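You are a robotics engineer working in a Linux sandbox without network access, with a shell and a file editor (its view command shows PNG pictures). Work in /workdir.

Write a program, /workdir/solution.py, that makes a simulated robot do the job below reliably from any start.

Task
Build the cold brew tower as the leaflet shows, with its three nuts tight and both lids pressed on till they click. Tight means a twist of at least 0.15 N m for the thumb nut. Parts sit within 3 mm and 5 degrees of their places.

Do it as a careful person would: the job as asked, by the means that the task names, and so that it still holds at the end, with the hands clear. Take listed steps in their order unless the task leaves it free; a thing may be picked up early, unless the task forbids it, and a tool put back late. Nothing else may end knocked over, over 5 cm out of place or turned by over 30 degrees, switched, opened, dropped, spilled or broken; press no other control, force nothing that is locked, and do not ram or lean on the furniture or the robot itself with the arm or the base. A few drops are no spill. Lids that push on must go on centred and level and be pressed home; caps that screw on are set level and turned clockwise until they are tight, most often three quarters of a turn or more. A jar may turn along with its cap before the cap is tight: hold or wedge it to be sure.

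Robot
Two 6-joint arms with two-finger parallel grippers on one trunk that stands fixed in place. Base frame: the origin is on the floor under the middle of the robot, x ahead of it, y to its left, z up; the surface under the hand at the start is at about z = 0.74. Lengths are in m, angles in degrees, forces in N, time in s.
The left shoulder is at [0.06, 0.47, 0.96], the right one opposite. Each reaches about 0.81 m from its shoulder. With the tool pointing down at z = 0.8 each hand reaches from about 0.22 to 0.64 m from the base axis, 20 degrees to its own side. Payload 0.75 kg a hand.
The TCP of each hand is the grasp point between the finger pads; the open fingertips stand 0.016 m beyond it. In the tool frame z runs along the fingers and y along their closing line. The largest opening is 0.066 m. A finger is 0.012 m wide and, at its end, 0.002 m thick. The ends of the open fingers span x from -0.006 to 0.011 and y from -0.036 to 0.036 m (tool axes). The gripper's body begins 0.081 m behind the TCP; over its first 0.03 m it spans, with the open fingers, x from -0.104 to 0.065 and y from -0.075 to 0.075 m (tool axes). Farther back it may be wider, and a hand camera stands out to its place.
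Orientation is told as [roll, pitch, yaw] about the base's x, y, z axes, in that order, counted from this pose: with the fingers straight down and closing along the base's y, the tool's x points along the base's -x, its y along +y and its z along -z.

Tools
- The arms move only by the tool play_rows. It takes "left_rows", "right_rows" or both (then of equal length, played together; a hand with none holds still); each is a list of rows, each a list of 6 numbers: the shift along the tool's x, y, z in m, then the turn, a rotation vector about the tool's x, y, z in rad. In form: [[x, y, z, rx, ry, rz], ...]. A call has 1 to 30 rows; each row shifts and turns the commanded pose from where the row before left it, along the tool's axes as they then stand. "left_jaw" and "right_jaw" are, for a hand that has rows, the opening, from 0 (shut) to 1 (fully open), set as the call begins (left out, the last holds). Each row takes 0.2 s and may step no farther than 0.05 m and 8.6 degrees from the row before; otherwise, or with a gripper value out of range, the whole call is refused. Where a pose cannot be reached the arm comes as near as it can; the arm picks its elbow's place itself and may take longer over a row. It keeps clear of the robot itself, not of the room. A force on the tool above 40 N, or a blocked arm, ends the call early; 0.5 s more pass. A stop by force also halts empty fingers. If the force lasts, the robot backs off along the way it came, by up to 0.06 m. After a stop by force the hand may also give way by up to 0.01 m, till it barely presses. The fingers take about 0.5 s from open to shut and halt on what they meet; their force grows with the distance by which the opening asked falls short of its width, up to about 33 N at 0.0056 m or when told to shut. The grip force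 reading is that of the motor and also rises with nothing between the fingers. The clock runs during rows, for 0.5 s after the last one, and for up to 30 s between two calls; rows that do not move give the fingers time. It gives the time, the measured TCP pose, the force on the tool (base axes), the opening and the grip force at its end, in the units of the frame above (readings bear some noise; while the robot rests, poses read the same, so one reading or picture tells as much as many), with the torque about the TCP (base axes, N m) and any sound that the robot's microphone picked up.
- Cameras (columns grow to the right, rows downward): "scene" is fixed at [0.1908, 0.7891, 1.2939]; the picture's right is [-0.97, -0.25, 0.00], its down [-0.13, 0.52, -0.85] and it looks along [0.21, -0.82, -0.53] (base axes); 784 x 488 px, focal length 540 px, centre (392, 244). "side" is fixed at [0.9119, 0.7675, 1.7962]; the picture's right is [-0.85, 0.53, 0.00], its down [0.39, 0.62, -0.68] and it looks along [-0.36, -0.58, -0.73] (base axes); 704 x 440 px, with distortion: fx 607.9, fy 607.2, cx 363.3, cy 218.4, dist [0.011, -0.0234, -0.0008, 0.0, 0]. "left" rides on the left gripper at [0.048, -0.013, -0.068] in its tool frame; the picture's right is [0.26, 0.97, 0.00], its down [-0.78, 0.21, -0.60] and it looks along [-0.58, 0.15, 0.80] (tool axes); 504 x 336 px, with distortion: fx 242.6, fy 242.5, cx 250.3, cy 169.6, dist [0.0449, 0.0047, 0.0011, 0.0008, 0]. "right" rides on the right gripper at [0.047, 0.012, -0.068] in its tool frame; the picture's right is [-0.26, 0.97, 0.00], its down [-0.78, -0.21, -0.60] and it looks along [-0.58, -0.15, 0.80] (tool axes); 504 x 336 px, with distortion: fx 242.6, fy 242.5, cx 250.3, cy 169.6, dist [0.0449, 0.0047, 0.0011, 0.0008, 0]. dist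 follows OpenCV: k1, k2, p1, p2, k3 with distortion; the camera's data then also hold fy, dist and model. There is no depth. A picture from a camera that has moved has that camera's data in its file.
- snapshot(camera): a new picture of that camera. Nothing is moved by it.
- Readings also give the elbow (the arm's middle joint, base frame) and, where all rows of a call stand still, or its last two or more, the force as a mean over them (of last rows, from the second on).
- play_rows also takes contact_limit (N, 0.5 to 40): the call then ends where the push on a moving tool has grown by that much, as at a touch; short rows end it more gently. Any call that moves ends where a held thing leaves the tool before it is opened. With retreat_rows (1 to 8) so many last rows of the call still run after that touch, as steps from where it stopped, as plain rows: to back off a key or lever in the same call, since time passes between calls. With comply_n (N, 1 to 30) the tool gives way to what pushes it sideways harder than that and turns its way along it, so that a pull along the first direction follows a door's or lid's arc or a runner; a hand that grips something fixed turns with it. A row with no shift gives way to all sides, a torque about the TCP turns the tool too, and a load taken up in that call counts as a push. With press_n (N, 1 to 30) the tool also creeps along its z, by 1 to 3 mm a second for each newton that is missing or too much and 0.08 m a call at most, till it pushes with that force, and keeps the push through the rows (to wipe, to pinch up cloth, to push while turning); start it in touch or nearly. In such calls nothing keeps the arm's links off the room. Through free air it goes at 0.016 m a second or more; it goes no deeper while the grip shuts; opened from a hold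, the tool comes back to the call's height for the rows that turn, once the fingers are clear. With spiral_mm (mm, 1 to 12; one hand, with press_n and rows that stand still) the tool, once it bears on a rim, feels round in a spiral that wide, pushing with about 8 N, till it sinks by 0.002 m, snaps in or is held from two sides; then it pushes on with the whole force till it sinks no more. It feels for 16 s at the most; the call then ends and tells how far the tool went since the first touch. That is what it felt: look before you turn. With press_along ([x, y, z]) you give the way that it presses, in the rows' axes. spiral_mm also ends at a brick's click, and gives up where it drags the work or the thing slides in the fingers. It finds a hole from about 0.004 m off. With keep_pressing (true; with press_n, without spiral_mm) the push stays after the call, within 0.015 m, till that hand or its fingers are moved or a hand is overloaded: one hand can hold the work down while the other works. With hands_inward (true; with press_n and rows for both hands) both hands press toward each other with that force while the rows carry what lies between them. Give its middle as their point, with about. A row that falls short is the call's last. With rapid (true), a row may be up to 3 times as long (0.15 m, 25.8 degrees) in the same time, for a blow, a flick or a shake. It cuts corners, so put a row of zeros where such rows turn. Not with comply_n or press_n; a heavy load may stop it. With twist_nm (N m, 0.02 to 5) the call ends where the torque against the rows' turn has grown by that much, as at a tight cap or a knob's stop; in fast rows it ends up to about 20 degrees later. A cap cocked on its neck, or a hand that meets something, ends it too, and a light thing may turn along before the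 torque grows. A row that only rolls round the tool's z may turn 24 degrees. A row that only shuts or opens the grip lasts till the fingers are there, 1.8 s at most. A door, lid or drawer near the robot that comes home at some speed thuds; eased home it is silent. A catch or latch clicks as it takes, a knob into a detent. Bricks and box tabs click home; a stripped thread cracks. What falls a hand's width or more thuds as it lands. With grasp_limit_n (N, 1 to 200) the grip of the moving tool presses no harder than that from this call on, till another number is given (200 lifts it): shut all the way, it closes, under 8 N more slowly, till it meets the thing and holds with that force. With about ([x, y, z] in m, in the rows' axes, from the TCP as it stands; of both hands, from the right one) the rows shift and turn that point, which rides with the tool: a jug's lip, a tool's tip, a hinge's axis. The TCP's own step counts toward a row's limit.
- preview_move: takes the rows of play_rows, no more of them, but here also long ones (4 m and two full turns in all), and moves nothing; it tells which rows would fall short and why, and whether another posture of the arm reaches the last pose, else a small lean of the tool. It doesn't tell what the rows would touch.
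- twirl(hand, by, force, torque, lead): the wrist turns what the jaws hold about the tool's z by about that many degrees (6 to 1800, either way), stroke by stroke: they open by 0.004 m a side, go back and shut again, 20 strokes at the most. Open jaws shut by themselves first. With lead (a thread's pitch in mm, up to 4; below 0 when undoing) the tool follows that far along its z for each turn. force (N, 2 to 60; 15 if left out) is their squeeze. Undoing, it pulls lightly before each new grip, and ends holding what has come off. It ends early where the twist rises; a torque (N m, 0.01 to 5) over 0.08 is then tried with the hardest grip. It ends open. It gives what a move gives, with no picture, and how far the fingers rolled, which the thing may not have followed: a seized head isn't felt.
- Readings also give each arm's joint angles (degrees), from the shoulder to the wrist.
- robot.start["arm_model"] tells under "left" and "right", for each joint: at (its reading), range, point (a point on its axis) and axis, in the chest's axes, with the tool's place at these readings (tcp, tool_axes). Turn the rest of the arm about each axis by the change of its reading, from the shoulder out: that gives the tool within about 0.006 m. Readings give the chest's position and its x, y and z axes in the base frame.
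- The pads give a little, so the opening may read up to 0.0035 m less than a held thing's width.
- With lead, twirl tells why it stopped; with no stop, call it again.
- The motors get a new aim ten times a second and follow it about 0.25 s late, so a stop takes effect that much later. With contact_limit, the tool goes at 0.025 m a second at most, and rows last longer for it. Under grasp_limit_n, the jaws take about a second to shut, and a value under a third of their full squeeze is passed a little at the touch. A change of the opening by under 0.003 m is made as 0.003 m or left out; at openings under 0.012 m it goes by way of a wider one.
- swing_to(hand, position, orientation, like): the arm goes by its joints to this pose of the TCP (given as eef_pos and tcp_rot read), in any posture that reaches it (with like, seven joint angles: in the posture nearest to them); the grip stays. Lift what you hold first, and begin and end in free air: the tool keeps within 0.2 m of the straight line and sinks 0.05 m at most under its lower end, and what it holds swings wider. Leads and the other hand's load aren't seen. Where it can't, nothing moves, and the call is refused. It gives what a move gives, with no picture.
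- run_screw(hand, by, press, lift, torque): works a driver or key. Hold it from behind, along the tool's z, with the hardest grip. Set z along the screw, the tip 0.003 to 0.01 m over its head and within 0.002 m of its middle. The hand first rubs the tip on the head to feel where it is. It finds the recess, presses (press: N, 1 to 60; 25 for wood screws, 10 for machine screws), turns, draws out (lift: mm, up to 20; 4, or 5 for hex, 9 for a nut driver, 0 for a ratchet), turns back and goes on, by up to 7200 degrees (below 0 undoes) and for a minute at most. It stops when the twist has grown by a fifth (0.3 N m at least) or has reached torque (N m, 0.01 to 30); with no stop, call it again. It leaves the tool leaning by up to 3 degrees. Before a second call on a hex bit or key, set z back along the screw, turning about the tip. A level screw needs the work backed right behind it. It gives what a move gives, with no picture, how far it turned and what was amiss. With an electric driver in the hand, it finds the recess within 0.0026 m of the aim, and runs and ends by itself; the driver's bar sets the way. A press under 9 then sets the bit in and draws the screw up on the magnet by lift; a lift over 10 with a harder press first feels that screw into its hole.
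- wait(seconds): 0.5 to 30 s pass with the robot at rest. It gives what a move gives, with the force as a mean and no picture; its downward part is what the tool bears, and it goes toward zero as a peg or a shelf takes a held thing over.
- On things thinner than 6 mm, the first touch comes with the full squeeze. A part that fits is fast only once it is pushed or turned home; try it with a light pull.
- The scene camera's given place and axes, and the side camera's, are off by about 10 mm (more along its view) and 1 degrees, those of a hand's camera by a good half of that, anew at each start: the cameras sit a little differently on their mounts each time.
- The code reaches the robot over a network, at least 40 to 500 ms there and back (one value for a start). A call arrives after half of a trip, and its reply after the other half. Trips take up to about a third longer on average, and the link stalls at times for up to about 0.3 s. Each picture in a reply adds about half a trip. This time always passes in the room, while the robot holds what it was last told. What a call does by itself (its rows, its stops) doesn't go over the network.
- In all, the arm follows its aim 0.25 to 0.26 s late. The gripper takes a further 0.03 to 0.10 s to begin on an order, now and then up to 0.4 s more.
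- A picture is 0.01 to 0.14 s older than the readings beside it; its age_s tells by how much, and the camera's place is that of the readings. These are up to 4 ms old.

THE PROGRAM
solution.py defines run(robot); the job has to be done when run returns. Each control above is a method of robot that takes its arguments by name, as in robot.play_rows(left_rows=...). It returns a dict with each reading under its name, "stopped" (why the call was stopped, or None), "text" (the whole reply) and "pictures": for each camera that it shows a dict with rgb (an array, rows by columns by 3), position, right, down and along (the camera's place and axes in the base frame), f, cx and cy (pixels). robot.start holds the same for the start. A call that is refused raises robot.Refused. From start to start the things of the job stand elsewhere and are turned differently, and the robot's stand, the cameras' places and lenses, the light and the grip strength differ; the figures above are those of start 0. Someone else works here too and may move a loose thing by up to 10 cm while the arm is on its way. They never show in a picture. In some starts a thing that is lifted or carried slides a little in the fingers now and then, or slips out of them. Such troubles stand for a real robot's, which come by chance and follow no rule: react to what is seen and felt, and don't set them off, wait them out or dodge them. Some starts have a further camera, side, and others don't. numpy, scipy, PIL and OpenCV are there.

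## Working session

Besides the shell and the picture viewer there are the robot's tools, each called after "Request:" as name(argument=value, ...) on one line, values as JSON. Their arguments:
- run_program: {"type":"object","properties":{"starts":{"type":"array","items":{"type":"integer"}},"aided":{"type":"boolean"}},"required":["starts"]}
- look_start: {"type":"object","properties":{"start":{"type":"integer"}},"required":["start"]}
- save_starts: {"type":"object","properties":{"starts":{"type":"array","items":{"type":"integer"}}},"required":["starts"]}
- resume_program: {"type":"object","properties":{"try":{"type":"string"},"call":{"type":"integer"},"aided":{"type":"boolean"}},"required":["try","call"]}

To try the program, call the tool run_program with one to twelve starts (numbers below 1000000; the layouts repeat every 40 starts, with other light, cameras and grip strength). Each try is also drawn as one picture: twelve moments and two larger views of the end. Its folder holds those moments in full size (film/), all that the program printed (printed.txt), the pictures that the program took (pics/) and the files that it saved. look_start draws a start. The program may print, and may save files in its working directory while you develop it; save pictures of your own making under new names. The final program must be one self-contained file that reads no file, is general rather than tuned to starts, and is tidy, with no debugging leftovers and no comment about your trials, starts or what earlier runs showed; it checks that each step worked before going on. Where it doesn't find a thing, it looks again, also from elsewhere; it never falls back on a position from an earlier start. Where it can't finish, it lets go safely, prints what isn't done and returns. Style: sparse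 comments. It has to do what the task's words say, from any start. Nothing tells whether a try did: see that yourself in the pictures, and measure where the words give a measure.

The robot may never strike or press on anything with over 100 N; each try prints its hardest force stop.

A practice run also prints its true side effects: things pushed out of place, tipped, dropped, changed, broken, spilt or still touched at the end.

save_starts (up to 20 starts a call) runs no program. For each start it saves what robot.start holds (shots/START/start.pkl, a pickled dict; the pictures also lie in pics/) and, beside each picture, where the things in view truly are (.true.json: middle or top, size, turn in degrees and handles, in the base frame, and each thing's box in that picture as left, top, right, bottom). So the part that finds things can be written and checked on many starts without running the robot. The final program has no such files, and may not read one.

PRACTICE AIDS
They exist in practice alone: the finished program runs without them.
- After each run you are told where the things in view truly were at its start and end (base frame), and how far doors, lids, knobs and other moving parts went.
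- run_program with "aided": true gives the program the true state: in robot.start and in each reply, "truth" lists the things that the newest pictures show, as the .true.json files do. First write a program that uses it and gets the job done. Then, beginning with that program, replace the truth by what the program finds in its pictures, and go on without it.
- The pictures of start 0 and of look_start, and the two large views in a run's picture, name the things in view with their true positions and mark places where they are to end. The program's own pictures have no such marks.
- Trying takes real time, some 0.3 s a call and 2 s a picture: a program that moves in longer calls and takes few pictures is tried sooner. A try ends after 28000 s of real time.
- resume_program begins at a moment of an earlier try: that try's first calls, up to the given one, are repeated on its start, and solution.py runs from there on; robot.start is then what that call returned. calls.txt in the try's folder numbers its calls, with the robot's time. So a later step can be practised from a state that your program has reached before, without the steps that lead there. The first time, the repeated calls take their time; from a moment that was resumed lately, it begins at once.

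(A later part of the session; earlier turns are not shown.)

```bash
cd /workdir; cat src/e_parts.py src/f_fit.py src/g_find.py
```

```text
# ---------------------------------------------------------------- parts

class Shape:
    """Upright rings (x, y, inner radius, outer radius, low, high), and the edges by which they are seen.

    rims are circles (x, y, radius, height), walls are cylinders (x, y, radius, low, high) seen by their outline."""

    def __init__(self, rings, rims, walls, opaque):
        self.rings, self.rims = np.reshape(rings, (-1, 6)), np.reshape(rims, (-1, 4))
        self.walls, self.opaque = np.reshape(walls, (-1, 5)), np.reshape(opaque, (-1, 6))
        self.radius, self.height = self.rings[:, [3, 5]].max(0, initial=0)
        self.glass = not len(self.opaque)

    def __add__(self, other):
        return Shape(*(np.vstack(pair) for pair in zip(self.lists(), other.lists())))

    def lists(self):
        return self.rings, self.rims, self.walls, self.opaque

    def at(self, place):
        x, y, z = place
        return Shape(*(rows + by for rows, by in zip(self.lists(), (
            [x, y, 0, 0, z, z], [x, y, 0, z], [x, y, 0, z, z], [x, y, 0, 0, z, z]))))

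    def skin(self):
        return np.array([[x, y, z] + r * heading(a) for x, y, _, r, low, high in self.rings
                         for z in spaced(low, high, 0.012) for a in spaced(0, 2 * np.pi, min(1.6, 0.011 / r))[1:]])


def turned(rings, rims, opaque=None):
    """A round shape, from rings (inner, outer, low, high) and rims (radius, height) in mm; glass has no opaque rings."""
    rings, rims, opaque = (np.pad(np.reshape(rows, (-1, size)) * MM, ((0, 0), (2, 0)))
                           for rows, size in ((rings, 4), (rims, 2), (rings if opaque is None else opaque, 4)))
    return Shape(rings, rims, rings[rings[:, 5] - rings[:, 4] > 4.5 * MM][:, [0, 1, 3, 4, 5]], opaque)


POSTS = np.array([0.055 * heading(k * 120 * DEG) for k in range(3)])
ROD = turned([(0, 3, 20, 235)], [(2.3, 235)])
PLATE = turned([(0, 75, 4, 16), (30.3, 75, 16, 20)], [(75, 4.3), (75, 20), (30.3, 20), (30.3, 16.5)])
BOARD = turned([(16.7, 68, 0, 8)], [(67.9, 0.2), (67.9, 8), (16.7, 0.3), (16.9, 7.5)],
               [(16.7, 68, 0, 7), (16.7, 48, 7, 8), (62, 68, 7, 8)])
HOLE = turned([], [(3.6, 7), (4.6, 8)], [(4.6, 7, 7, 8)])
SHAPES = {
    "base": sum(map(ROD.at, POSTS), PLATE),
    "shelf": sum(map(HOLE.at, POSTS), BOARD),
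    "sleeve": turned([(3.5, 9, 0, 95)], [(8.9, 0.5), (8.8, 95), (4.7, 95)]),
    "nut": turned([(0, 7.8, 0, 4.7), (0, 12.3, 4.7, 13.7), (0, 10.3, 13.7, 17.1)], [(7.8, 0.2), (12.3, 4.8), (12.3, 13.7), (10.3, 17.1)]),
    "coaster": turned([(0, 29, 0, 9.5), (26, 29, 9.5, 13)], [(28.9, 0.5), (28.9, 13), (26, 13), (25.8, 9.7)]),
    "beaker": turned([(0, 25, 0, 3), (23, 25, 3, 60)], [(24.2, 60), (25.1, 40.5), (25.1, 30.3), (25.1, 20), (23.5, 3.5)], []),
    "brown lid": turned([(7.8, 23.2, 0, 10), (7.8, 25.9, 10, 16)], [(23.2, 2.6), (25.9, 10), (25.8, 16), (7.8, 16)]),
    "cup": turned([(0, 15.4, 0, 21), (21, 23, 21, 64)], [(22.4, 64), (22.9, 56), (22.9, 50.2), (22.5, 21.5), (15, 1)], []),
    "filter": turned([(0, 18.5, 0, 4), (0, 2.1, 4, 50), (0, 6.3, 50, 62)], [(18.5, 4.2), (6.3, 49.8), (6.3, 61.3)]),
    "tank": turned([(0, 15.5, 0, 16), (27, 29.1, 16, 72)], [(28, 72), (29, 58), (29, 54), (29, 50), (29, 46), (28, 16.5)], []),
    "pale lid": turned([(3.2, 27.2, 0, 10), (3.2, 29.9, 10, 16)], [(27.2, 2.6), (29.9, 10), (29.8, 16), (3.2, 16)]),
    "needle": turned([(0, 2.5, 0, 76), (0, 8, 76, 89)], [(8.1, 76), (8, 89)])}
YELLOW = {"shelf": 0.45, "sleeve": 0.34, "nut": 0.7, "coaster": 0.33}


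class Thing:
    """A part, or a stand-in that covers some parts; its seat is its pose in the room, or in the tool that holds it."""

    def __init__(self, name, seat, shape=None, covers=()):
        self.name, self.seat, self.shape, self.covers = name, seat, shape or SHAPES[name], set(covers)
        self.holder, self.astray, self.home = None, False, None

    @property
    def pose(self):
        return self.holder.pose @ self.seat if self.holder else self.seat

    @property
    def place(self):
        return self.pose[:3, 3]

    @property
    def outside(self):
        return carry(self.pose, self.shape.skin)

    @property
    def top(self):
        return self.outside[:, 2].max()

    def seen_in(self, view):
        return view.tools[self.holder.hand] @ self.seat if self.holder else self.seat

    def rings(self):
        """Upright rings that cover it, even where it leans."""
        if self.astray:
            return np.array([[*self.place[:2], 0, 0.1 + self.shape.radius, 0, TRAY + self.shape.height]])
        x, y, inner, outer, low, high = self.shape.rings.T
        ends = [carry(self.pose, np.column_stack([x, y, z])) for z in (low, high)]
        lean = norm(self.pose[:2, 2])
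        sway, rise = lean * (high - low) / 2, lean * outer
        return np.column_stack([(ends[0] + ends[1])[:, :2] / 2, np.where(inner > 0, inner - sway, -1), outer + sway,
                                np.minimum(*ends)[:, 2] - rise, np.maximum(*ends)[:, 2] + rise])


# ---------------------------------------------------------------- fitting shapes to pictures

def behind_rings(eye, points, rings, slack):
    """Which points the rings, grown by slack, hide from an eye; all in the rings' frame."""
    ray = (points - eye)[:, None]
    start = eye[:2] - rings[:, :2]
    inner, outer, low, high = (rings[:, 2:] + np.array([-1, 1, -1, 1]) * slack).T
    rise = np.where(np.abs(ray[..., 2]) < 1e-9, 1e-9, ray[..., 2])
    first, last = np.clip(np.sort([(low - eye[2]) / rise, (high - eye[2]) / rise], 0), 0, 1)
    flat = ray[..., :2]
    nearest = np.clip(-(flat * start).sum(-1) / ((flat * flat).sum(-1) + 1e-12), first, last)
    at_first, at_last, at_nearest = (norm(start + t[..., None] * flat) for t in (first, last, nearest))
    return ((last > first) & (at_nearest < outer) & ((np.maximum(at_first, at_last) > inner) | (rings[:, 2] == 0))).any(1)


def behind_hands(view, points):
    hidden = np.zeros(len(points), bool)
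    for arm in (view.arm, view.arm.partner):
        back = inverse(view.tools[arm.hand] @ frame(None, arm.fingers))
        eye, ends = carry(back, view.eye), carry(back, points)
        for planes in hand_planes(arm.hand, round(view.widths[arm.hand] / MM))[:2 if arm is view.arm else None]:
            outside = planes[:, :3] @ eye + planes[:, 3] - 0.7 * MM
            closing = (ends - eye) @ planes[:, :3].T
            t = -outside / np.where(np.abs(closing) < 1e-12, 1e-12, closing)
            hidden |= np.where(closing < 0, t, 0).max(1) < np.minimum(np.where(closing >= 0, t, 1).min(1), 1)
    return hidden


def in_sight(view, points, things, own=None):
    pixels = view.project(points)
    seen = ((pixels > 4) & (pixels < np.array(view.rgb.shape[1::-1]) - 5)).all(1) & ~behind_hands(view, points)
    for thing in things:
        if not thing.shape.glass and seen.any():
            back = inverse(thing.seen_in(view))
            seen[seen] = ~behind_rings(carry(back, view.eye), carry(back, points[seen]), thing.shape.opaque,
                                       -0.25 * MM if thing is own else 0.3 * MM)
    return seen


def outline(thing, view, things):
    """Points of a thing's edges that a view shows, and the edges' directions, in the thing's frame."""
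    pose, points, along = thing.seen_in(view), [np.zeros((0, 3))], [np.zeros((0, 3))]
    eye = carry(inverse(pose), view.eye)
    for x, y, radius, z in thing.shape.rims:
        step = 4 * norm(eye - [x, y, z]) / view.focal[0]
        angles = np.linspace(0, 2 * np.pi, int(np.clip(2 * np.pi * radius / step, 12, 120)), endpoint=False)
        out = np.column_stack([np.cos(angles), np.sin(angles), 0 * angles])
        points.append([x, y, z] + radius * out)
        along.append(np.cross(UP, out))
    for x, y, radius, low, high in thing.shape.walls:
        away = eye[:2] - [x, y]
        if norm(away) > 1.2 * radius:
            step = 4 * norm(eye - [x, y, (low + high) / 2]) ** 2 / norm(away) / view.focal[0]
            levels = spaced(low + MM, high - MM, min(step, max((high - low) / 8, MM)))[:, None] * UP
            for side in (-1, 1):
                points.append([x, y, 0] + radius * heading(bearing(away) + side * np.arccos(radius / norm(away))) + levels)
                along.append(0 * levels + UP)
    points, along = np.vstack(points), np.vstack(along)
    seen = in_sight(view, carry(pose, points), {thing, *things} - thing.covers, thing)
    return points[seen], along[seen]


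def edge_points(thing, view, things):
    """For each edge point: its pixel, the edge's direction, a step across it, and the steps per twist of the thing."""
    points, along = outline(thing, view, things)
    pose = thing.seen_in(view)
    nudges = [along] + [0 * points + axis for axis in np.eye(3)]
    pixels = view.project(carry(pose, points))
    tangent, *shifts = (view.project(carry(pose, points + 1e-5 * nudge)) - pixels for nudge in nudges)
    tangent = unit(tangent)
    normal = tangent[:, ::-1] * [1, -1]
    grain = np.maximum(0.14 / norm(carry(pose, points) - view.eye), 1)[:, None]
    slope = np.column_stack([(shift * normal).sum(1) for shift in shifts]) / 1e-5 / grain
    return pixels, tangent, grain * normal, np.hstack([slope, np.cross(points, slope)])


def edge_profiles(thing, view, things, reach):
    """For each edge point: the contrast across the edge, every half step, and the steps per twist of the thing."""
    pixels, tangent, across, slopes = edge_points(thing, view, things)
    if not len(pixels):
        return np.zeros((0, 4 * reach + 1)), slopes
    line = pixels[:, None] + across[:, None] * np.arange(-reach - 6, reach + 6.1, 0.5)[:, None]
    colours = sum(view.sample(view.tones, line + k * tangent[:, None], cv2.INTER_CUBIC) for k in (-1.3, 0, 1.3)) / 3
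    change = (ndimage.gaussian_filter1d(colours, 1.1, axis=1, order=1) ** 2).sum(2)
    contrast = 2 * np.sqrt(ndimage.gaussian_filter1d(change, 2.2 if thing.shape.glass else 0.6, axis=1))
    contrast = contrast / (contrast + 12)
    contrast = contrast - 0.7 * ndimage.gaussian_filter1d(contrast, 7, axis=1)
    if thing.name in YELLOW:
        logs = np.log(np.maximum(colours, 0) + 5) / GAMMA - np.log(view.arm.white)
        yellow = ndimage.maximum_filter1d(ndimage.gaussian_filter1d(logs[..., 1] - logs[..., 2], 1.1, axis=1), 11, axis=1)
        contrast = contrast * np.clip((yellow / YELLOW[thing.name] - 0.35) / 0.3, 0.1, 1)
    return contrast[:, 12:-12], slopes


def read_off(profiles, shifts):
    index = np.clip(np.rint(2 * shifts).astype(int) + profiles.shape[1] // 2, 0, profiles.shape[1] - 1)
    return profiles[np.arange(len(profiles)), index]


def best_step(profiles, slopes, used):
    """Searches steps of about unit size, ever more narrowly, for the one that puts most edges on contrast."""
    rng, size = np.random.default_rng(0), len(used)
    guesses = np.vstack([np.zeros(size), rng.normal(size=(1500, size))])
    stride = np.linalg.cholesky(np.linalg.inv(slopes.T @ slopes / len(slopes) + np.eye(size)))
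    for blur in (1.6, 1.0, 0.6, 0.4):
        soft = ndimage.gaussian_filter1d(profiles, 2 * blur, axis=1)
        soft[:, [0, -1]] = soft.mean()
        scores = read_off(soft, guesses @ slopes.T).mean(1) - 0.0015 * norm(guesses + used) ** 2
        best = guesses[np.argsort(-scores)[:30]]
        guesses = np.vstack([best, (best + rng.normal(size=(25, 30, size)) @ stride.T * blur * 0.6).reshape(-1, size)])
    return best[0]


def nearest_peaks(profiles):
    """Offset in pixels and height of the contrast's peak that best explains each edge point."""
    offsets = (np.arange(profiles.shape[1]) - profiles.shape[1] // 2) / 2
    before, here, after = profiles[:, :-2], profiles[:, 1:-1], profiles[:, 2:]
    heights = np.where((here > before) & (here >= after), np.maximum(here, 0), 0)
    pick = np.arange(len(here)), (heights * np.exp(-0.5 * (offsets[1:-1] / 1.3) ** 2)).argmax(1)
    bend = np.minimum(before[pick] + after[pick] - 2 * here[pick], -1e-6)
    return offsets[1:-1][pick[1]] + np.clip((before[pick] - after[pick]) / (4 * bend), -0.3, 0.3), heights[pick]


def remember(members):
    """A function that brings things and views back to where they are now."""
    states = [(member, dict(vars(member))) for member in members]
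    return lambda: [vars(member).update(state) for member, state in states]


class Play:
    """How far things or views may be off together: twists in the axes of an anchor.

    spread holds their standard deviations, or is a matrix whose columns are such twists."""

    def __init__(self, anchor, spread, members=None):
        self.anchor, self.members = anchor, [anchor] if members is None else members
        self.spread, self.used = np.diag(spread) if np.ndim(spread) == 1 else spread, np.zeros(6)

    def effect(self, part, view):
        """The twist of a part, as a view has it, for each unit of a step."""
        t = inverse(part.seen_in(view)) @ self.anchor.seen_in(view)
        sign = (part in self.members) - (view in self.members and part.holder is not view.arm)
        return sign * np.block([[t[:3, :3], skew(t[:3, 3]) @ t[:3, :3]], [np.zeros((3, 3)), t[:3, :3]]]) @ self.spread

    def move(self, step):
        seat, twist, self.used = self.anchor.seat, self.spread @ step, self.used + step
        for member in self.members:
            if isinstance(member, View):
                member.move(twisted(self.anchor.seen_in(member), twist) @ inverse(self.anchor.seen_in(member)))
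            else:
                member.seat = twisted(seat, twist) @ inverse(seat) @ member.seat


def edges(plays, parts, views, things, reach):
    """Profiles of the parts' edge points, their slopes for the plays' steps, and the part and view of each."""
    profiles, slopes, owners = [], [], []
    for (i, part), (k, view) in itertools.product(enumerate(parts), enumerate(views)):
        profile, slope = edge_profiles(part, view, things, reach)
        profiles.append(profile)
        slopes.append(np.hstack([slope @ play.effect(part, view) for play in plays]))
        owners.append(np.tile([i, k], (len(slope), 1)))
    return np.vstack(profiles), np.vstack(slopes), tuple(np.vstack(owners).T)


def advance(plays, step):
    for play, own in zip(plays, step.reshape(-1, 6)):
        play.move(own)


def seek(plays, parts, views, things, scales=(1.0, 0.35)):
    """Uses the plays to bring the parts' edges roughly onto the pictures' contrasts."""
    for scale in scales if views else ():
        slopes = edges(plays, parts, views, things, 1)[1]
        if len(slopes) >= 10:
            reach = int(np.clip(3 * scale * np.percentile(norm(slopes), 90), 3, 45))
            profiles, slopes, _ = edges(plays, parts, views, things, reach)
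            advance(plays, scale * best_step(profiles, scale * slopes, scale * np.concatenate([play.used for play in plays])))


def refine(plays, parts, views, things, worth=1.0):
    """Brings edges onto the contrasts next to them; gives, by part and view, how many were found and how many sought."""
    found, sought = np.zeros((2, len(parts), len(views)))
    for slack in (0.9, 0.6, 0.5):
        profiles, slopes, owners = edges(plays, parts, views, things, 3) if views else ([], [], [])
        if len(slopes) < 10:
            return found, sought
        offsets, heights = nearest_peaks(profiles)
        trust = np.broadcast_to(worth, len(parts))[owners[0]] * np.minimum(heights / 0.2, 1) ** 2
        used, step = np.concatenate([play.used for play in plays]), np.zeros(6 * len(plays))
        for _ in range(5):
            weights = trust / (1 + ((offsets - slopes @ step) / slack) ** 2) ** 2
            step = np.linalg.solve(slopes.T * weights @ slopes + np.eye(len(step)), slopes.T @ (weights * offsets) - used)
        advance(plays, step)
    np.add.at(found, owners, (heights > 0.09) & (np.abs(offsets - slopes @ step) < 0.9))
    np.add.at(sought, owners, 1)
    return found, sought


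def fit(thing, views, things, spread):
    """Moves a thing, about as far as spread allows, onto its edges; gives the share of them found, and how many."""
    plays = [Play(thing, spread)]
    seek(plays, [thing], views, things)
    found, sought = refine(plays, [thing], views, things)
    return found.sum() / max(sought.sum(), 1), found.sum()


# ---------------------------------------------------------------- finding parts

# Rims to look for, as radius and height above the table; a painted circle on the part; and its hue. Lengths in mm.
MARKS = {"base": ([(75, 20)], (42, 20), (0.14, -0.48)),
         "shelf": ([(67.9, 23), (16.9, 23)], (35, 8), (0.14, -0.48)),
         "sleeve": ([(8.8, 100), (4.7, 100)], (7, 95), (0.24, -0.36)),
         "nut": ([(12.3, 17), (10.3, 20)], (7, 17.1), (0.22, -0.82)),
         "coaster": ([(29.2, 17), (26.4, 17)], (15, 10), (0.23, -0.3)),
         "brown lid": ([(25.8, 20), (7.8, 20)], (17, 16), (0.35, -0.4)),
         "pale lid": ([(29.8, 20), (3.2, 20)], (17, 16), (0.07, -0.33)),
         "needle": ([(8, 92), (11, 29)], (4, 89), (0.78, 0)),
         "filter": ([(18.5, 7), (6.3, 63)], (12, 4), (-0.03, 0.05)),
         "beaker": ([(24.2, 63), (25.1, 43), (25.1, 33), (25.1, 23)], (25, 30), (-0.1, -0.04)),
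         "cup": ([(22.4, 67), (22.9, 57), (22.5, 23)], (23, 53), (0.13, -0.2)),
         "tank": ([(28, 76), (29, 57), (29, 52), (28, 20)], (29, 56), (-0.22, 0.12))}
ON_TABLE = np.array([3 * MM, 3 * MM, 2.5 * MM, 0, 0, 0])
CELL = 1.5 * MM


def circle(radius, count):
    return np.array([radius * heading(k * 2 * np.pi / count) for k in range(count)])


def white_of(views):
    pixels = np.vstack([view.rgb[::4, ::4].reshape(-1, 3) for view in views]).astype(float)
    return np.median(pixels[pixels.sum(1) >= np.percentile(pixels.sum(1), 88)], 0)


def colours_at(points, views, things, own=None):
    """Per view and point: brightness and hue (red and blue against green), all as logarithms; nan where hidden."""
    logs = np.array([np.log((view.sample(view.rgb, view.project(points)) + 1.0) / view.arm.white) for view in views])
    logs[~np.array([in_sight(view, points, things, own) for view in views])] = np.nan
    return np.dstack([logs[..., 1], logs[..., ::2] - logs[..., 1:2]])


def unexplained(view, things):
    """The part of a picture that shows neither a hand nor a known thing."""
    pixels = np.dstack(np.meshgrid(*(np.arange(2, size, 4) for size in view.rgb.shape[1::-1])))
    rays = np.pad(view.straightened(pixels), ((0, 0), (0, 1)), constant_values=1)
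    mask = np.uint8(~behind_hands(view, carry(view.pose, 0.3 * rays))).reshape(pixels.shape[:2])
    for thing in things:
        for x, y, _, radius, low, high in thing.shape.rings:
            corners = view.project(carry(thing.seen_in(view), np.vstack([circle(radius, 12) + [x, y, z] for z in (low, high)])))
            if np.ptp(corners, axis=0).max() < 400:
                cv2.fillConvexPoly(mask, cv2.convexHull(np.int32(corners / 4)), 0)
    return cv2.resize(cv2.erode(mask, np.ones((3, 3)), borderValue=0), view.rgb.shape[1::-1]).astype(np.float32)


def level_edges(masks, grid):
    """The edges that the views agree on in a level plane, as complex numbers with twice their direction."""
    total, weights = 0, 3
    for view, mask in masks.items():
        pixels, rays = view.project(grid), view.eye - grid
        weight = view.sample(mask, pixels) * (np.maximum(rays[..., 2], 0) / norm(rays) ** 2) ** 2
        image = view.sample(view.tones, pixels)
        edge = ((cv2.Sobel(image, -1, 1, 0, scale=1 / 8) + 1j * cv2.Sobel(image, -1, 0, 1, scale=1 / 8)) ** 2).sum(2)
        contrast = np.sqrt(np.abs(edge)) + 1e-6
        total, weights = total + weight * edge / (contrast * (contrast + 8)), weights + weight
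    return total / weights


def roundness(edges, radius, width):
    steps = np.arange(-int(radius / CELL) - 4, int(radius / CELL) + 5)
    offset = np.add.outer(1j * steps, steps) * CELL
    weight = np.exp(-0.5 * ((np.abs(offset) - radius) / width) ** 2)
    kernel = weight * np.exp(2j * np.angle(offset)) / weight.sum()
    return cv2.filter2D(edges.real, -1, kernel.real) + cv2.filter2D(edges.imag, -1, kernel.imag)


def nearest_views(thing, views, count=6):
    outside = carry(thing.pose, thing.shape.skin[::3])
    worth = [in_sight(view, outside, []).mean() / norm(view.eye - thing.place) for view in views]
    return [views[i] for i in np.argsort(worth)[::-1][:count] if worth[i] > 0]


def turn_onto_posts(thing, views):
    """Turns the base or a shelf so that its rods or small holes lie where its face is most unlike itself."""
    face = (thing.shape.rings[thing.shape.rings[:, 3] > 0.05, 5].max() + 0.3 * MM) * UP
    colours = colours_at(carry(thing.seat, circle(0.055, 180) + face), views, [])
    unlike = np.minimum(norm(colours - np.nanmedian(colours.reshape(-1, 3), 0)), 0.6).reshape(-1, 60)
    profile = ndimage.gaussian_filter1d(np.nansum(unlike, 0) / (np.isfinite(unlike).sum(0) + 1), 1, mode="wrap")
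    thing.seat = thing.seat @ frame(turn(2, 2 * DEG * profile.argmax()))


def likeness(thing, views, things, spread=ON_TABLE):
    """Fits a thing to the views; tells how well its edges and hue agree with them: about 1 if they do."""
    views = nearest_views(thing, views)
    if not views:
        return 0.0
    share, count = fit(thing, views, things, spread)
    _, (radius, z), hue = MARKS[thing.name]
    colours = colours_at(carry(thing.pose, circle(radius * MM, 16) + z * MM * UP), views, [thing, *things], thing)
    if np.isnan(colours).all() or count < 25:
        return 0.0
    seen = np.nanmedian(colours.reshape(-1, 3), 0)[1:]
    hue = np.multiply(hue, np.clip(seen @ hue / np.dot(hue, hue), 1, 4 if thing.name in ("cup", "tank") else 1))
    off = norm(seen - hue) / (0.15 + 0.2 * norm(hue))
    return share / (0.42 if thing.shape.glass else 0.72) / (1 + off**2 / 2)


def overlap(one, two):
    return norm(one.place[:2] - two.place[:2]) < one.shape.radius + two.shape.radius - 6 * MM


def find(names, views, known, low, high, level=TABLE + 3 * MM):
    """Those of the named parts that the views show between two corners at a level, besides the known ones."""
    grid = np.dstack(np.meshgrid(*(np.arange(a, b, CELL) for a, b in zip(low, high)), [level - 3 * MM]))
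    found = []
    for glass in (False, True):
        wanted = [name for name in names if SHAPES[name].glass == glass]
        masks = {view: unexplained(view, known + found) for view in views if wanted}
        edges_at = functools.cache(lambda z: level_edges(masks, grid + z * MM * UP))
        guesses = []
        for name in dict.fromkeys(wanted):
            score = sum(roundness(edges_at(z), radius * MM, (1.6 if glass else 1.05) * MM) for radius, z in MARKS[name][0])
            peaks = np.argwhere(score == ndimage.maximum_filter(score, 15))
            for row, column in peaks[np.argsort(-score[tuple(peaks.T)])][:wanted.count(name) + (6 if glass else 4)]:
                thing = Thing(name, frame(None, grid[row, column] + {"base": 0, "shelf": 15}.get(name, 3) * MM * UP))
                if name in ("base", "shelf") and nearest_views(thing, views):
                    turn_onto_posts(thing, nearest_views(thing, views))
                spread = ON_TABLE + [0, 0, 0, 0, 0, 3 * DEG * (name in ("base", "shelf"))]
                guesses.append((likeness(thing, views, known + found, spread), thing))
        for score, thing in sorted(guesses, key=lambda guess: -guess[0]):
            if score > 0.55 and thing.name in wanted and not any(overlap(thing, other) for other in known + found):
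                wanted.remove(thing.name)
                found.append(thing)
    return found
```

```bash
cd /workdir; cat src/h_bench.py src/i_grips.py
```

```text
# ---------------------------------------------------------------- the bench

LEAFLET_AHEAD = np.array([0.79, -0.08, 0.87]), unit(np.array([0.87, 0, -0.5]))
KIT = collections.Counter(list(SHAPES) + 5 * ["sleeve"] + ["shelf", "nut", "nut"])
FLOORS = {"base": 0.02, "shelf": 0.008}
UNSEEN = [(0.48, -0.02, 0, 0.27, 0, 0.985), (0.7, 0, 0, 0.75, 0, 0.85)]


class Bench:
    """The arms, what is known of the things before them, and ways of looking."""

    def __init__(self, robot):
        self.arms = self.left, self.right = [Arm(robot, hand) for hand in SHOULDER]
        self.left.partner, self.right.partner = self.right, self.left
        self.leaflet, self.unseen = LEAFLET_AHEAD, UNSEEN
        self.things, self.built = [], []
        self.rng = np.random.default_rng(0)

    def space(self, arm, without=(), **options):
        rings = [ring for thing in self.things if not thing.holder and thing not in without for ring in thing.rings()]
        return Space(arm, self.unseen + rings, self.leaflet, **options)

    def known(self):
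        return [thing for thing in self.things if not thing.astray]

    def travel(self, arm, q, speed=0.18):
        if q is None:
            raise Trouble(f"out of the {arm.hand} arm's reach")
        for corner in self.space(arm).route(arm.q, q)[1:]:
            arm.go(corner, speed)

    def park(self, arm):
        if np.abs(arm.q - PARKED[arm.hand]).max() > 3 * DEG:
            self.travel(arm, PARKED[arm.hand])

    def wake(self):
        for arm in self.arms:
            arm.swing(arm.q - [0, max(0.02, (1.06 - arm.pose[2, 3]) / 0.45), 0, 0, 0, 0])
        for arm in self.arms:
            self.park(arm)

    def calibrate(self):
        views = []
        for attempt in range(3):
            for arm in self.arms:
                for q in telling_poses(arm, self.space(arm), self.leaflet[0], 7 if attempt else 12, self.rng):
                    self.travel(arm, q)
                    views.append(arm.look())
                self.park(arm)
            try:
                self.leaflet = calibrate(self.arms, views, self.leaflet)
                break
            except Trouble:
                if attempt == 2:
                    raise
        for arm in self.arms:
            own = [view for view in views if view.arm is arm]
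            arm.white, arm.fingers = white_of(own), finger_offset(own)

    def survey(self, spots, count, earlier=()):
        """Pictures, from as many sides as may be, of places on the table."""
        known = [thing for thing in self.known() if thing.shape.height > 0.08]

        def gain(view):
            rays = view.eye - spots
            return np.minimum(in_sight(view, spots, known) * np.maximum(rays[:, 2], 0) ** 0.5 / norm(rays) ** 2.5 / 12, 1)

        pool = []
        for arm in self.arms:
            space = self.space(arm, other=False)
            for spot, (swing, slant, distance) in zip(self.rng.choice(spots, 30 * count), self.rng.uniform(
                    [-45, 5, 0.2], [45, 55, 0.45], (30 * count, 3))):
                azimuth = bearing(spot - SHOULDER[arm.hand]) + swing * DEG
                q = joints(arm.hand, sighting(arm, spot, azimuth, slant * DEG, distance, low=5 * DEG))
                if q is not None and leeway(q) > 4 * DEG and q[4] > 12 * DEG and space.clearance(q, False) > 0.03:
                    pool.append((arm, q, gain(arm.glimpse(q))))
        covered, chosen, views = sum(map(gain, earlier), np.zeros(len(spots))), [], list(earlier)
        while pool and len(chosen) < count:
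            arm, q, more = pool.pop(int(np.argmin([np.exp(-covered - more).sum() for _, _, more in pool])))
            covered += more
            chosen.append((arm, q))
            pool = [entry for entry in pool if entry[0] is not arm or np.abs(entry[1] - q).max() > 12 * DEG]
        for arm in self.arms:
            tour = [q for owner, q in chosen if owner is arm]
            if tour:
                self.park(arm.partner)
            while tour:
                self.travel(arm, tour.pop(int(np.argmin([np.abs(q - arm.q).max() for q in tour]))))
                views.append(arm.look())
        return views

    def take_stock(self, centre, reach, count, earlier=()):
        """Looks over the table round a point, for parts that have left their places and for those that are missing."""
        spots = np.array(list(itertools.product(np.arange(0.25, 0.8, 0.04), np.arange(-0.74, 0.66, 0.04), (0.76, 0.82))))
        beside = np.abs(spots[:, 1] - self.leaflet[0][1]) > 0.2
        spots = spots[(((spots - self.leaflet[0]) @ self.leaflet[1] < 0) | beside) & (norm(spots[:, :2] - centre[:2]) < reach)]
        views = self.survey(spots, count, earlier)
        doubtful = [thing for thing in self.things if thing.astray]
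        sure = self.known()
        doubtful += [thing for thing in sure if thing not in self.built and norm(thing.place[:2] - centre[:2]) < reach
                     and likeness(Thing(thing.name, thing.seat), views, set(sure) - {thing}) < 0.5]
        sure = [thing for thing in sure if thing not in doubtful]
        wanted = list((KIT - collections.Counter(thing.name for thing in sure)).elements())
        found = find(wanted, views, sure, spots.min(0)[:2] - 0.04, spots.max(0)[:2] + 0.04)
        for board in self.built:
            lost = list((collections.Counter(wanted) - collections.Counter(thing.name for thing in found)).elements())
            if doubtful and board.name in FLOORS:
                level = board.place[2] + FLOORS[board.name]
                found += find(lost, views, [thing for thing in sure if abs(thing.place[2] - level) < 0.006],
                              board.place[:2] - 0.08, board.place[:2] + 0.08, level)
        say('stock', reach, 'doubt', [t.name for t in doubtful], 'wanted', wanted if sure else '', 'found', [(t.name, (t.place * 1000).round().tolist()) for t in found] if sure else len(found))  #D
        keep('stock', views[len(earlier):], found or self.things[:1], self); dump_stock(self, views, spots)  #D
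        for new in found:
            old = min((thing for thing in doubtful if thing.name == new.name),
                      key=lambda thing: norm(thing.place - new.place), default=None)
            if old:
                doubtful.remove(old)
                old.seat, old.astray = new.seat, False
            else:
                self.things.append(new)
        return views

    def search(self, thing):
        """Finds a part that isn't where it was: first near that place, then all over the table."""
        thing.astray, views = True, []
        for reach, count in ((0.16, 7), (0.25, 8), (2.0, 16)):
            views = self.take_stock(thing.place, reach, count, views)
            if not thing.astray:
                return
        raise Trouble(f"the {thing.name} is nowhere to be seen")

    def missing(self):
        return KIT - collections.Counter(thing.name for thing in self.things)

    def prepare(self):
        """Finds the arms' errors, the parts and the bare mat."""
        views = []
        for count in (18, 10, 10, 10):
            if self.missing():
                views = self.take_stock(self.leaflet[0], 2.0, count, views)
                self.built = [thing for thing in self.things if thing.name == "base"]
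                self.unseen = UNSEEN[len(self.built):]
        if not self.built:
            raise Trouble("the base is nowhere to be seen")
        self.unseen = []
        self.map_mat(views)

    def map_mat(self, views):
        """For points on the table: how far the bare mat reaches round them."""
        base = self.built[0]
        grid = np.dstack(np.meshgrid(np.arange(0.18, 0.7, 0.005), np.arange(-0.4, 0.35, 0.005), [base.place[2]]))
        points = grid.reshape(-1, 3)
        colours = np.ma.median(np.ma.masked_invalid(colours_at(points, views, self.things)), 0)
        distance = norm(points - base.place)
        mat = np.ma.median(colours[(distance > 0.08) & (distance < 0.1)], 0)
        unlike = (norm(np.ma.filled((colours - mat) * [0.25, 1, 1], 0)) > 0.15) & (distance > 0.08)
        unlike = ndimage.binary_opening(unlike.reshape(grid.shape[:2]), np.ones((3, 3)))
        self.mat = points, ndimage.distance_transform_edt(np.pad(~unlike, 1))[1:-1, 1:-1].ravel() * 0.005

    def room_at(self, points, without):
        """How far points on the table are from all that stands about."""
        rings = [ring for thing in self.things if thing not in without and not thing.holder for ring in thing.rings()]
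        return gap_to_rings(points, np.array(rings) * [1, 1, 0, 1, 0, 1] - [0, 0, 1, 0, 0, 0])

    def free_spots(self, radius, without):
        points, bare = self.mat
        points = points[bare > radius]
        return points[self.room_at(points, without) > radius]


# ---------------------------------------------------------------- choosing grips

PAD = np.array([2.5, 0, 10]) * MM
Grip = collections.namedtuple("Grip", "aside height width opening force tilts worth", defaults=[0] * 7)
Way = collections.namedtuple("Way", "mark tool path")


def grips(aside, height, width, opening, force, tilts, worth=1.0):
    """Ways to hold a part: where the pads' middle lies from its axis and above its foot, and the jaws' widths, in mm."""
    return [Grip(side * MM, height * MM, width * MM, opening * MM, force, np.radians(tilts), worth) for side in {aside, -aside}]


GRIPS = {"coaster": grips(0, 12, 58.4, 66, 12, range(30, 56, 5)),
         "beaker": grips(23.5, 56, 3, 16, 15, range(50, 61, 5)) + grips(0, 52, 50, 64, 12, range(70, 81, 5)),
         "brown lid": grips(15.5, 18, 21, 29, 20, range(9, 14)) + grips(0, 15, 51.8, 66, 15, (20, 35, 50)),
         "cup": grips(0, 57, 46, 60, 12, range(60, 81, 5)) + grips(21.5, 60, 3, 16, 15, range(50, 61, 5)),
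         "filter": grips(0, 57, 12.6, 30, 15, range(20, 71, 10)),
         "sleeve": grips(0, 84, 18, 36, 20, range(35, 76, 10)),
         "shelf": (grips(42, 4, 52, 66, 200, (5, 15, 25)) + grips(42, 4, 52, 66, 200, (35, 40), 0.8)
                   + grips(42, 8.5, 52, 66, 200, (10, 25, 40), 0.4)),
         "nut": grips(0, 10.2, 25, 42, 15, range(0, 51, 10)),
         "tank": grips(0, 60, 58, 66, 12, range(20, 66, 10)),
         "pale lid": grips(0, 15, 59.8, 66, 20, range(15, 56, 10)),
         "needle": grips(0, 86, 16, 34, 15, range(20, 71, 10))}


def seat_in(arm, grip, tilt, pad=PAD):
    """The pose in the tool of a part that is held upright."""
    axes = aim(0.0, tilt)
    return inverse(frame(axes, [0, grip.aside, grip.height] - axes @ (pad + arm.fingers)))


def lowest(arm, tool, opening):
    return carry(tool, arm.body(True, opening, False)[-1])[:, 2].min()


def comfort(path):
    """About 1 for a path that stays well off the joints' ends, the stretched elbow and the straight wrist."""
    bent = np.abs(path[:, 4]).min() * (np.ptp(np.sign(path[:, 4])) == 0)
    return min(((path - LOWEST) / [10, 10, 18, 10, 10, 10]).min(), ((HIGHEST - path) / [10, 7, 10, 10, 10, 10]).min(),
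               (bent - 8 * DEG) / 12) / DEG


def way_down(space, tool, rise):
    """The tool's way straight down to a pose; its mark is above 0 where it will do and about 1 where it is good."""
    path = trace(space.hand, shifted(tool, spaced(rise, 0, 0.06)[:, None] * UP))
    if path is None or comfort(path) < 0:
        return Way(-9.0, tool, None)
    ease = min(comfort(path), 1.5)
    room = min(space.clearance(q) for q in path[::-1][:3]) / (9 * MM)
    mark = min(ease, room, 1) * (1 + 0.1 * (ease + min(room, 2) - np.abs(path[:, 3]).max() / 2))
    snagged = any(np.less(apart(tool, snag), [0.03, 35 * DEG]).all() for snag in space.snags)
    return Way(mark * (0.6 if snagged else 1), tool, path)


def best_way(space, pose, seat, rise, threefold=False):
    """The best way down to a part that is to sit so in the tool, over the turns that leave the part the same."""
    def best(turns):
        ways = [way_down(space, tool, rise) for tool in pose @ frame(turn(2, np.radians(turns))) @ inverse(seat)]
        return max(zip(ways, turns), key=lambda pair: pair[0].mark)

    way, angle = best(range(0, 360, 120 if threefold else 6))
    return way if threefold or not -0.3 < way.mark < 1 else best(range(angle - 4, angle + 5))[0]


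def aligned(tool, load, target):
    """The pose near the tool's in which it holds its load at the target."""
    spin = bearing((inverse(target) @ tool @ load.seat)[:, 0])
    return target @ frame(turn(2, spin - wrap(spin, 120 * DEG) * (load.name == "shelf"))) @ inverse(load.seat)


def in_hand(thing):
    """The twists by which a held thing may differ from what is known."""
    back = inverse(thing.seat)
    shifts, turns = back[:3, :3] * [1.5 * MM, MM, 1.5 * MM], back[:3, :3] * [1.2 * DEG, 3 * DEG, 1.2 * DEG]
    return np.block([[shifts, np.cross(carry(back, PAD), turns.T).T], [np.zeros((3, 3)), turns]])
```

```bash
cd /workdir; cat src/j_hands.py
```

```text
# ---------------------------------------------------------------- handling parts

STANDING = np.array([2.5 * MM, 2.5 * MM, 1.5 * MM, 0, 0, 3 * DEG])
LEANING = np.array([0, 0, 0, 2 * DEG, 2 * DEG, 0])
BETWEEN_ARMS = np.repeat([2.5 * MM, 0.35 * DEG], 3)
PER_VIEW = np.repeat([1.2 * MM, 0.2 * DEG], 3)
SLIDES = [(0, 1), (0, 2.5), (12 * DEG, 1.5), (-12 * DEG, 1.5), (26 * DEG, 1.5), (-26 * DEG, 1.5), (0, 5)]


def surface(thing):
    return thing.outside[::1 + len(thing.shape.skin) // 30]


def lean(pose):
    return np.arccos(np.clip(pose[2, 2], -1, 1))


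def share_of(found, sought):
    return found.sum() / max(sought.sum(), 1)


def at_rest(thing):
    return STANDING + LEANING * (thing.name == "needle" or lean(thing.pose) > DEG)


class Hands(Bench):
    """Looking closely, taking parts up and setting them down."""

    def viewpoints(self, arm, centre, count, slants, distances, gain, shun=()):
        """One or two postures whose views together leave least doubt; gain gives a view's information matrix."""
        space, pool = self.space(arm), []
        for azimuth, slant, distance in itertools.product(range(0, 360, 15), slants, distances):
            q = joints(arm.hand, sighting(arm, centre, azimuth * DEG, slant * DEG, distance, low=self.rng.uniform(12, 21) * DEG))
            fresh = q is not None and all(np.abs(q - other).max() > 14 * DEG for other in shun)
            if fresh and comfort(q[None]) > 0.3 and space.clearance(q, False) > 0.022:
                pool.append((q, gain(arm.glimpse(q))))
        if not pool:
            return []
        postures, gains = map(np.array, zip(*pool))
        picks = np.array(list(itertools.combinations(range(len(pool)), min(count, len(pool)))))
        doubt = np.trace(np.linalg.inv(gains[picks].sum(1) + np.eye(gains.shape[1])), axis1=1, axis2=2) + 0.03
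        effort = np.abs(postures[picks] - arm.q).max(2).mean(1) + np.ptp(postures[picks], axis=1).max(1)

        @functools.cache
        def reachable(index):
            try:
                return bool(space.route(postures[index], PARKED[arm.hand], False))
            except Trouble:
                return False

        order = np.argsort(doubt * (1 + 0.1 * effort) * self.rng.uniform(1, 1.1, len(picks)))
        say('viewpoints', len(pool), 'doubt', round(doubt[order[0]], 3), 'best', round(doubt.min(), 3)) if gains.shape[1] > 3 else 0  #D
        return next((list(postures[pick]) for pick in picks[order] if all(map(reachable, pick))), [])

    def views_from(self, arm, postures):
        views = []
        for q in sorted(postures, key=lambda q: np.abs(q - arm.q).max()):
            if np.abs(q - arm.q).max() > 1.5 * DEG:
                self.travel(arm, q)
            else:
                arm.wait(0.8)
            views.append(arm.look())
        return views

    def watch(self, arm, thing, count, slants):
        """Views that tell where a thing is."""
        probes, others = surface(thing), set(self.known()) - {thing}

        def gain(view):
            ray = probes.mean(0) - view.eye
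            return in_sight(view, probes, others).mean() ** 2 * (np.eye(3) - np.outer(unit(ray), unit(ray))) / (ray @ ray)

        arm.open_wide()
        distances = 0.11 + thing.shape.height / 2 + thing.shape.radius + np.array([0.02, 0.06, 0.12, 0.2])
        return self.views_from(arm, self.viewpoints(arm, probes.mean(0), count, slants, distances, gain))

    def nearest_arm(self, place):
        return min(self.arms, key=lambda arm: norm(place - SHOULDER[arm.hand]))

    def in_tower(self, place):
        return norm(place[:2] - self.built[0].place[:2]) < 0.09

    def inspect(self, thing):
        """Close views of a loose part, which is searched for if it has moved."""
        for _ in range(3):
            if thing.astray:
                self.search(thing)
            arm = self.nearest_arm(thing.place)
            self.park(arm.partner)
            steep = not (thing.shape.glass or self.in_tower(thing.place))
            if not self.in_tower(thing.place):
                self.unseen = [(*thing.place[:2], 0, 0.1, 0, thing.top - 0.015)]
            views = self.watch(arm, thing, 2, (25, 40, 55) if steep else (45, 60, 70))
            self.unseen, was = [], thing.seat
            score = likeness(thing, views, self.things, at_rest(thing))
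            say('inspect', thing.name, round(score, 2), (thing.place - was[:3, 3]) * 1000, thing.place * 1000); keep('inspect', views, [thing], self)  #D
            if score > 0.6:
                return views
            thing.seat, thing.astray = was, True
        raise Trouble(f"the {thing.name} can't be made out")

    def rise_over(self, place):
        """How far a part has to be lifted from a place to be clear of what is round it."""
        if not self.in_tower(place):
            return 0.07
        return max(part.top for part in self.built) + 0.014 - place[2]

    def plan(self, arm, thing, target):
        """The grip with which an arm best takes a part and brings it to a target: mark, grip and way down to the part."""
        best, shelf = (0.0, None, None), thing.name == "shelf"
        bottom = thing.outside[:, 2].min()
        floor = bottom - 0.01 * (bottom > self.built[0].place[2] + 0.011)
        for grip in GRIPS[thing.name]:
            here = self.space(arm, [thing], width=self.opening(thing, grip), other=False)
            there = self.space(arm, [thing], width=min(grip.opening, grip.width + 7 * MM), other=False)
            for tilt, spin in itertools.product(grip.tilts, range(0, 120, 5 if shelf else 120)):
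                seat = seat_in(arm, grip, tilt) @ frame(turn(2, spin * DEG))
                put = best_way(there, target, seat, self.rise_over(target[:3, 3]), shelf)
                worth = put.mark * grip.worth
                if worth > best[0]:
                    take = best_way(here, thing.pose, seat, self.rise_over(thing.place), shelf)
                    mark = min(worth, 0.8 * take.mark + 0.2 * worth, 1.25 * take.mark)
                    if mark > best[0] and lowest(arm, take.tool, grip.opening) > floor:
                        best = mark, grip, take
        return best

    def opening(self, thing, grip):
        return min(grip.opening, grip.width + 9 * MM) if self.in_tower(thing.place) else grip.opening

    def reach_for(self, arm, thing, seat, views):
        """Puts the open fingers round a part, after a last look from just above it; tells whether they got down."""
        rise = thing.top - carry(thing.pose @ inverse(seat), PAD)[2] + 0.02
        arm.line(shifted(thing.pose @ inverse(seat), rise * UP))
        view, was = arm.look(), thing.seat
        share, count = fit(thing, [view], self.things, at_rest(thing))
        score = likeness(thing, [view, *views], self.things, 0.5 * at_rest(thing))
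        say('last look', round(share, 2), count, round(score, 2), (thing.place - was[:3, 3]) * 1000); keep('last', [view], [thing], self)  #D
        if share < (0.2 if thing.shape.glass else 0.35) or score < 0.5:
            thing.seat = was
            raise Trouble(f"the {thing.name} has moved")
        goal = thing.pose @ inverse(seat)
        arm.settle(shifted(goal, (rise - 0.009) * UP), 0.7 * MM, 4, PAD)
        arm.line(goal, 0.04)
        for _ in range(3):
            miss = carry(arm.pose, PAD) - carry(goal, PAD)
            say('reach', miss * 1000, arm.force)  #D
            blocked = miss[2] > 1.8 * MM and arm.force[2] > 7
            if blocked or norm(miss * [1, 1, 0.7]) < 1.2 * MM:
                break
            arm.settle(goal, 0.0, 1)
        return not blocked

    def take(self, arm, thing, grip, way, views):
        """Grips a part and lifts it."""
        seat, opening, lift = inverse(way.tool) @ thing.pose, self.opening(thing, grip), self.rise_over(thing.place)
        self.park(arm.partner)
        arm.jaws(opening)
        self.travel(arm, way.path[0])
        caught = self.reach_for(arm, thing, seat, views) or self.reach_for(arm, thing, seat, [])
        if caught:
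            arm.jaws(0, grip.force)
            say('grip', round(arm.width * 1000, 1), (carry(arm.pose, PAD) - carry(thing.pose @ inverse(seat), PAD)) * 1000)  #D
            caught = max(grip.width - 4.5 * MM, 0.7 * MM) < arm.width < grip.width + 3.5 * MM
        if not caught:
            arm.snags.append(arm.pose)
            arm.jaws(opening)
            raise Trouble(f"the {thing.name} wasn't caught")
        if thing.name == "shelf" and not self.in_tower(thing.place):
            thing.home = thing.place
        thing.seat = inverse(arm.pose) @ thing.pose
        thing.seat[1, 3] = (thing.seat[1, 3] + seat[1, 3]) / 2
        thing.holder, arm.load, arm.grip = arm, thing, grip
        arm.line(shifted(arm.pose, lift * UP), 0.06)
        self.regard(arm, arm.look())

    def regard(self, arm, own, others=()):
        """Measures how a part sits in the hand and moves the other arm's views onto it; gives the plays used, if it succeeds."""
        load, views, fits = arm.load, [own, *others], []
        undo, usual = remember([load, *others]), 0.5 if load.shape.glass else 0.85
        was = load.seat  #D
        for pitch, scale in SLIDES:
            load.seat = frame(turn(1, pitch), PAD) @ shifted(load.seat, -PAD)
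            plays = [Play(load, scale * in_hand(load)), Play(load, BETWEEN_ARMS, others)]
            seek(plays[:1], [load], [own], self.things)
            if others:
                seek([Play(load, in_hand(load) * [0, 0, 0, 0.7, 1.6, 0.7]), plays[1]], [load], others, self.things)
                seek(plays[:1], [load], [own], self.things, [0.3 / scale])
            for view in others:
                plays.append(Play(load, PER_VIEW, [view]))
                seek(plays[-1:], [load], [view], self.things, [0.8])
            found, sought = refine(plays, [load], views, self.things)
            marks = (found[0] / usual + 5) / (sought[0] + 5)
            cost = 0.004 * sum(norm(play.used) ** 2 for play in plays) + 0.02 * scale + 0.15 * abs(pitch)
            fits.append((marks.mean() - cost, marks.min(), plays, remember([load, *others])))
            undo()
            if marks.min() > 0.85:
                break
        _, worst, plays, redo = max(fits, key=lambda entry: entry[0])
        if worst > 0.55:
            redo()
        d = inverse(was) @ load.seat; say('in hand', len(fits), np.array([f[0] for f in fits]), round(worst, 2), sought[0], 'pad', (carry(inverse(d), carry(inverse(was), PAD)) - carry(inverse(was), PAD)) * -1000, 'foot', d[:3, 3] * 1000, np.degrees(to_rotvec(load.seat[:3, :3] @ was[:3, :3].T)), round(arm.width * 1000, 1), 'arms', plays[1].used[:3] * 2.5); others or keep('hand', views, [load], self)  #D
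        return plays if worst > 0.55 else []

    def way_in(self, arm, target, tool=None):
        """The way down that brings the load to a target: the best one, or the one near a pose of the tool."""
        load, rise = arm.load, self.rise_over(target[:3, 3])
        space = self.space(arm, width=min(arm.grip.opening, arm.width + 7 * MM), load=False, other=False)
        if tool is None:
            return best_way(space, target, load.seat, rise, load.name == "shelf")
        return way_down(space, aligned(tool, load, target), rise)

    def let_go(self, arm, back=()):
        """Opens the fingers a little and draws them straight up and off the part."""
        load, pose = arm.load, arm.load.pose
        arm.unload(pose)
        arm.jaws(min(arm.grip.opening, arm.width + 9 * MM))
        if len(back):
            arm.follow(back)
        arm.line(shifted(arm.pose, 0.012 * UP), 0.04)
        clear = max(load.top, load.place[2] + self.rise_over(load.place) - 0.014) + 0.028
        arm.line(shifted(arm.pose, max(clear - arm.pose[2, 3], 0.01) * UP))
        arm.ahead = []

    def places_for(self, thing):
        """Free places where a part may be set down, some way apart, the nearest first."""
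        spots, places = self.free_spots(thing.shape.radius + 0.02, [thing]), []
        for spot in spots[np.argsort(norm(spots - thing.place))]:
            if all(norm(spot - place) > 0.03 for place in places):
                places.append(spot)
        return places[:16]

    def set_down(self, arm, places):
        load = arm.load
        turns = range(0, 120, 10 if load.name == "shelf" else 120)
        for least, place in itertools.product((0.6, 0.2), places):
            way = max((self.way_in(arm, frame(turn(2, angle * DEG), place)) for angle in turns), key=lambda way: way.mark)
            if way.mark > least:
                target = way.tool @ load.seat
                self.travel(arm, way.path[0])
                others = self.watch(arm.partner, load, 1, (60, 75))
                self.regard(arm, arm.look(), others)
                arm.line(shifted(aligned(way.tool, load, target), 0.008 * UP))
                arm.line(shifted(aligned(way.tool, load, target), -1.5 * MM * UP), 0.025)
                self.let_go(arm)
                load.seat = frame(target[:3, :3], [*load.place[:2], place[2]])
                say('set down', load.name, load.place * 1000)  #D
                return
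        raise Trouble(f"no place to set the {load.name} down")

    def best_plan(self, thing, target):
        return max(((*self.plan(arm, thing, target), arm) for arm in self.arms), key=lambda plan: plan[0])

    def relay(self, thing, target, views):
        """Moves a part to a place from where it can be brought to its target."""
        was, options = thing.seat, []
        for place in self.places_for(thing):
            thing.seat = frame(turn(2, bearing(was[:, 0])), place)
            onward, middle, thing.seat = self.best_plan(thing, target)[0], thing.seat, was
            if onward > 0.25:
                mark, *plan = self.best_plan(thing, middle)
                options.append((min(mark, onward), place, plan))
                if sum(option[0] > 0.4 for option in options) > 1:
                    break
        mark, place, plan = max(options, key=lambda option: option[0], default=(0, None, None))
        say('relay', thing.name, mark, place)  #D
        if mark < 0.25:
            raise Trouble(f"no grip for the {thing.name}")
        grip, way, arm = plan
        self.take(arm, thing, grip, way, views)
        self.set_down(arm, [place, *self.places_for(thing)])

    def loose(self, name):
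        return [thing for thing in self.things if thing.name == name and thing not in self.built]

    def fetch(self, name, target):
        """Takes a loose part up so that it can be brought to a target; gives the arm that holds it."""
        for thing in self.loose(name):
            if thing.holder:
                return thing.holder
        for _ in range(3):
            if not self.loose(name):
                self.take_stock(target[:3, 3], 2.0, 18)
            loose = self.loose(name)
            for thing in sorted(loose, key=lambda thing: norm(thing.place - target[:3, 3]) - thing.astray):
                views = self.inspect(thing)
                mark, grip, way, arm = self.best_plan(thing, target)
                say('plan', name, arm.hand, round(mark, 2), grip and (round(grip.aside, 4), round(np.degrees(np.arccos(-way.tool[2, 2]))), np.degrees(way.path[-1]).round()))  #D
                if mark > 0.25:
                    self.take(arm, thing, grip, way, views)
                    return arm
            if loose:
                self.relay(thing, target, views)
        raise Trouble(f"no {name} can be had")

    def back_out(self, arm):
        """Leaves a place that was entered from the side."""
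        if arm.way_out is not None:
            arm.line(arm.pose @ frame(None, arm.way_out), 0.05)
            arm.way_out = None

    def get_clear(self, arm):
        """Draws an arm out of a tight place, and up as far as it must or can."""
        arm.ahead, arm.bias = [], np.zeros(6)
        self.back_out(arm)
        pose, path = arm.pose, [arm.q]
        low = arm.load.place if arm.load else pose[:3, 3] - 0.016 * UP
        for height in np.arange(0.005, self.rise_over(low) if self.in_tower(low) else 0.86 - pose[2, 3], 0.005):
            q = joints(arm.hand, shifted(pose, height * UP), path[-1])
            if q is None or leeway(q) < min(leeway(path[0]), 0) - DEG:
                break
            path.append(q)
        if len(path) > 1:
            arm.follow(path[1:], 0.05)
```

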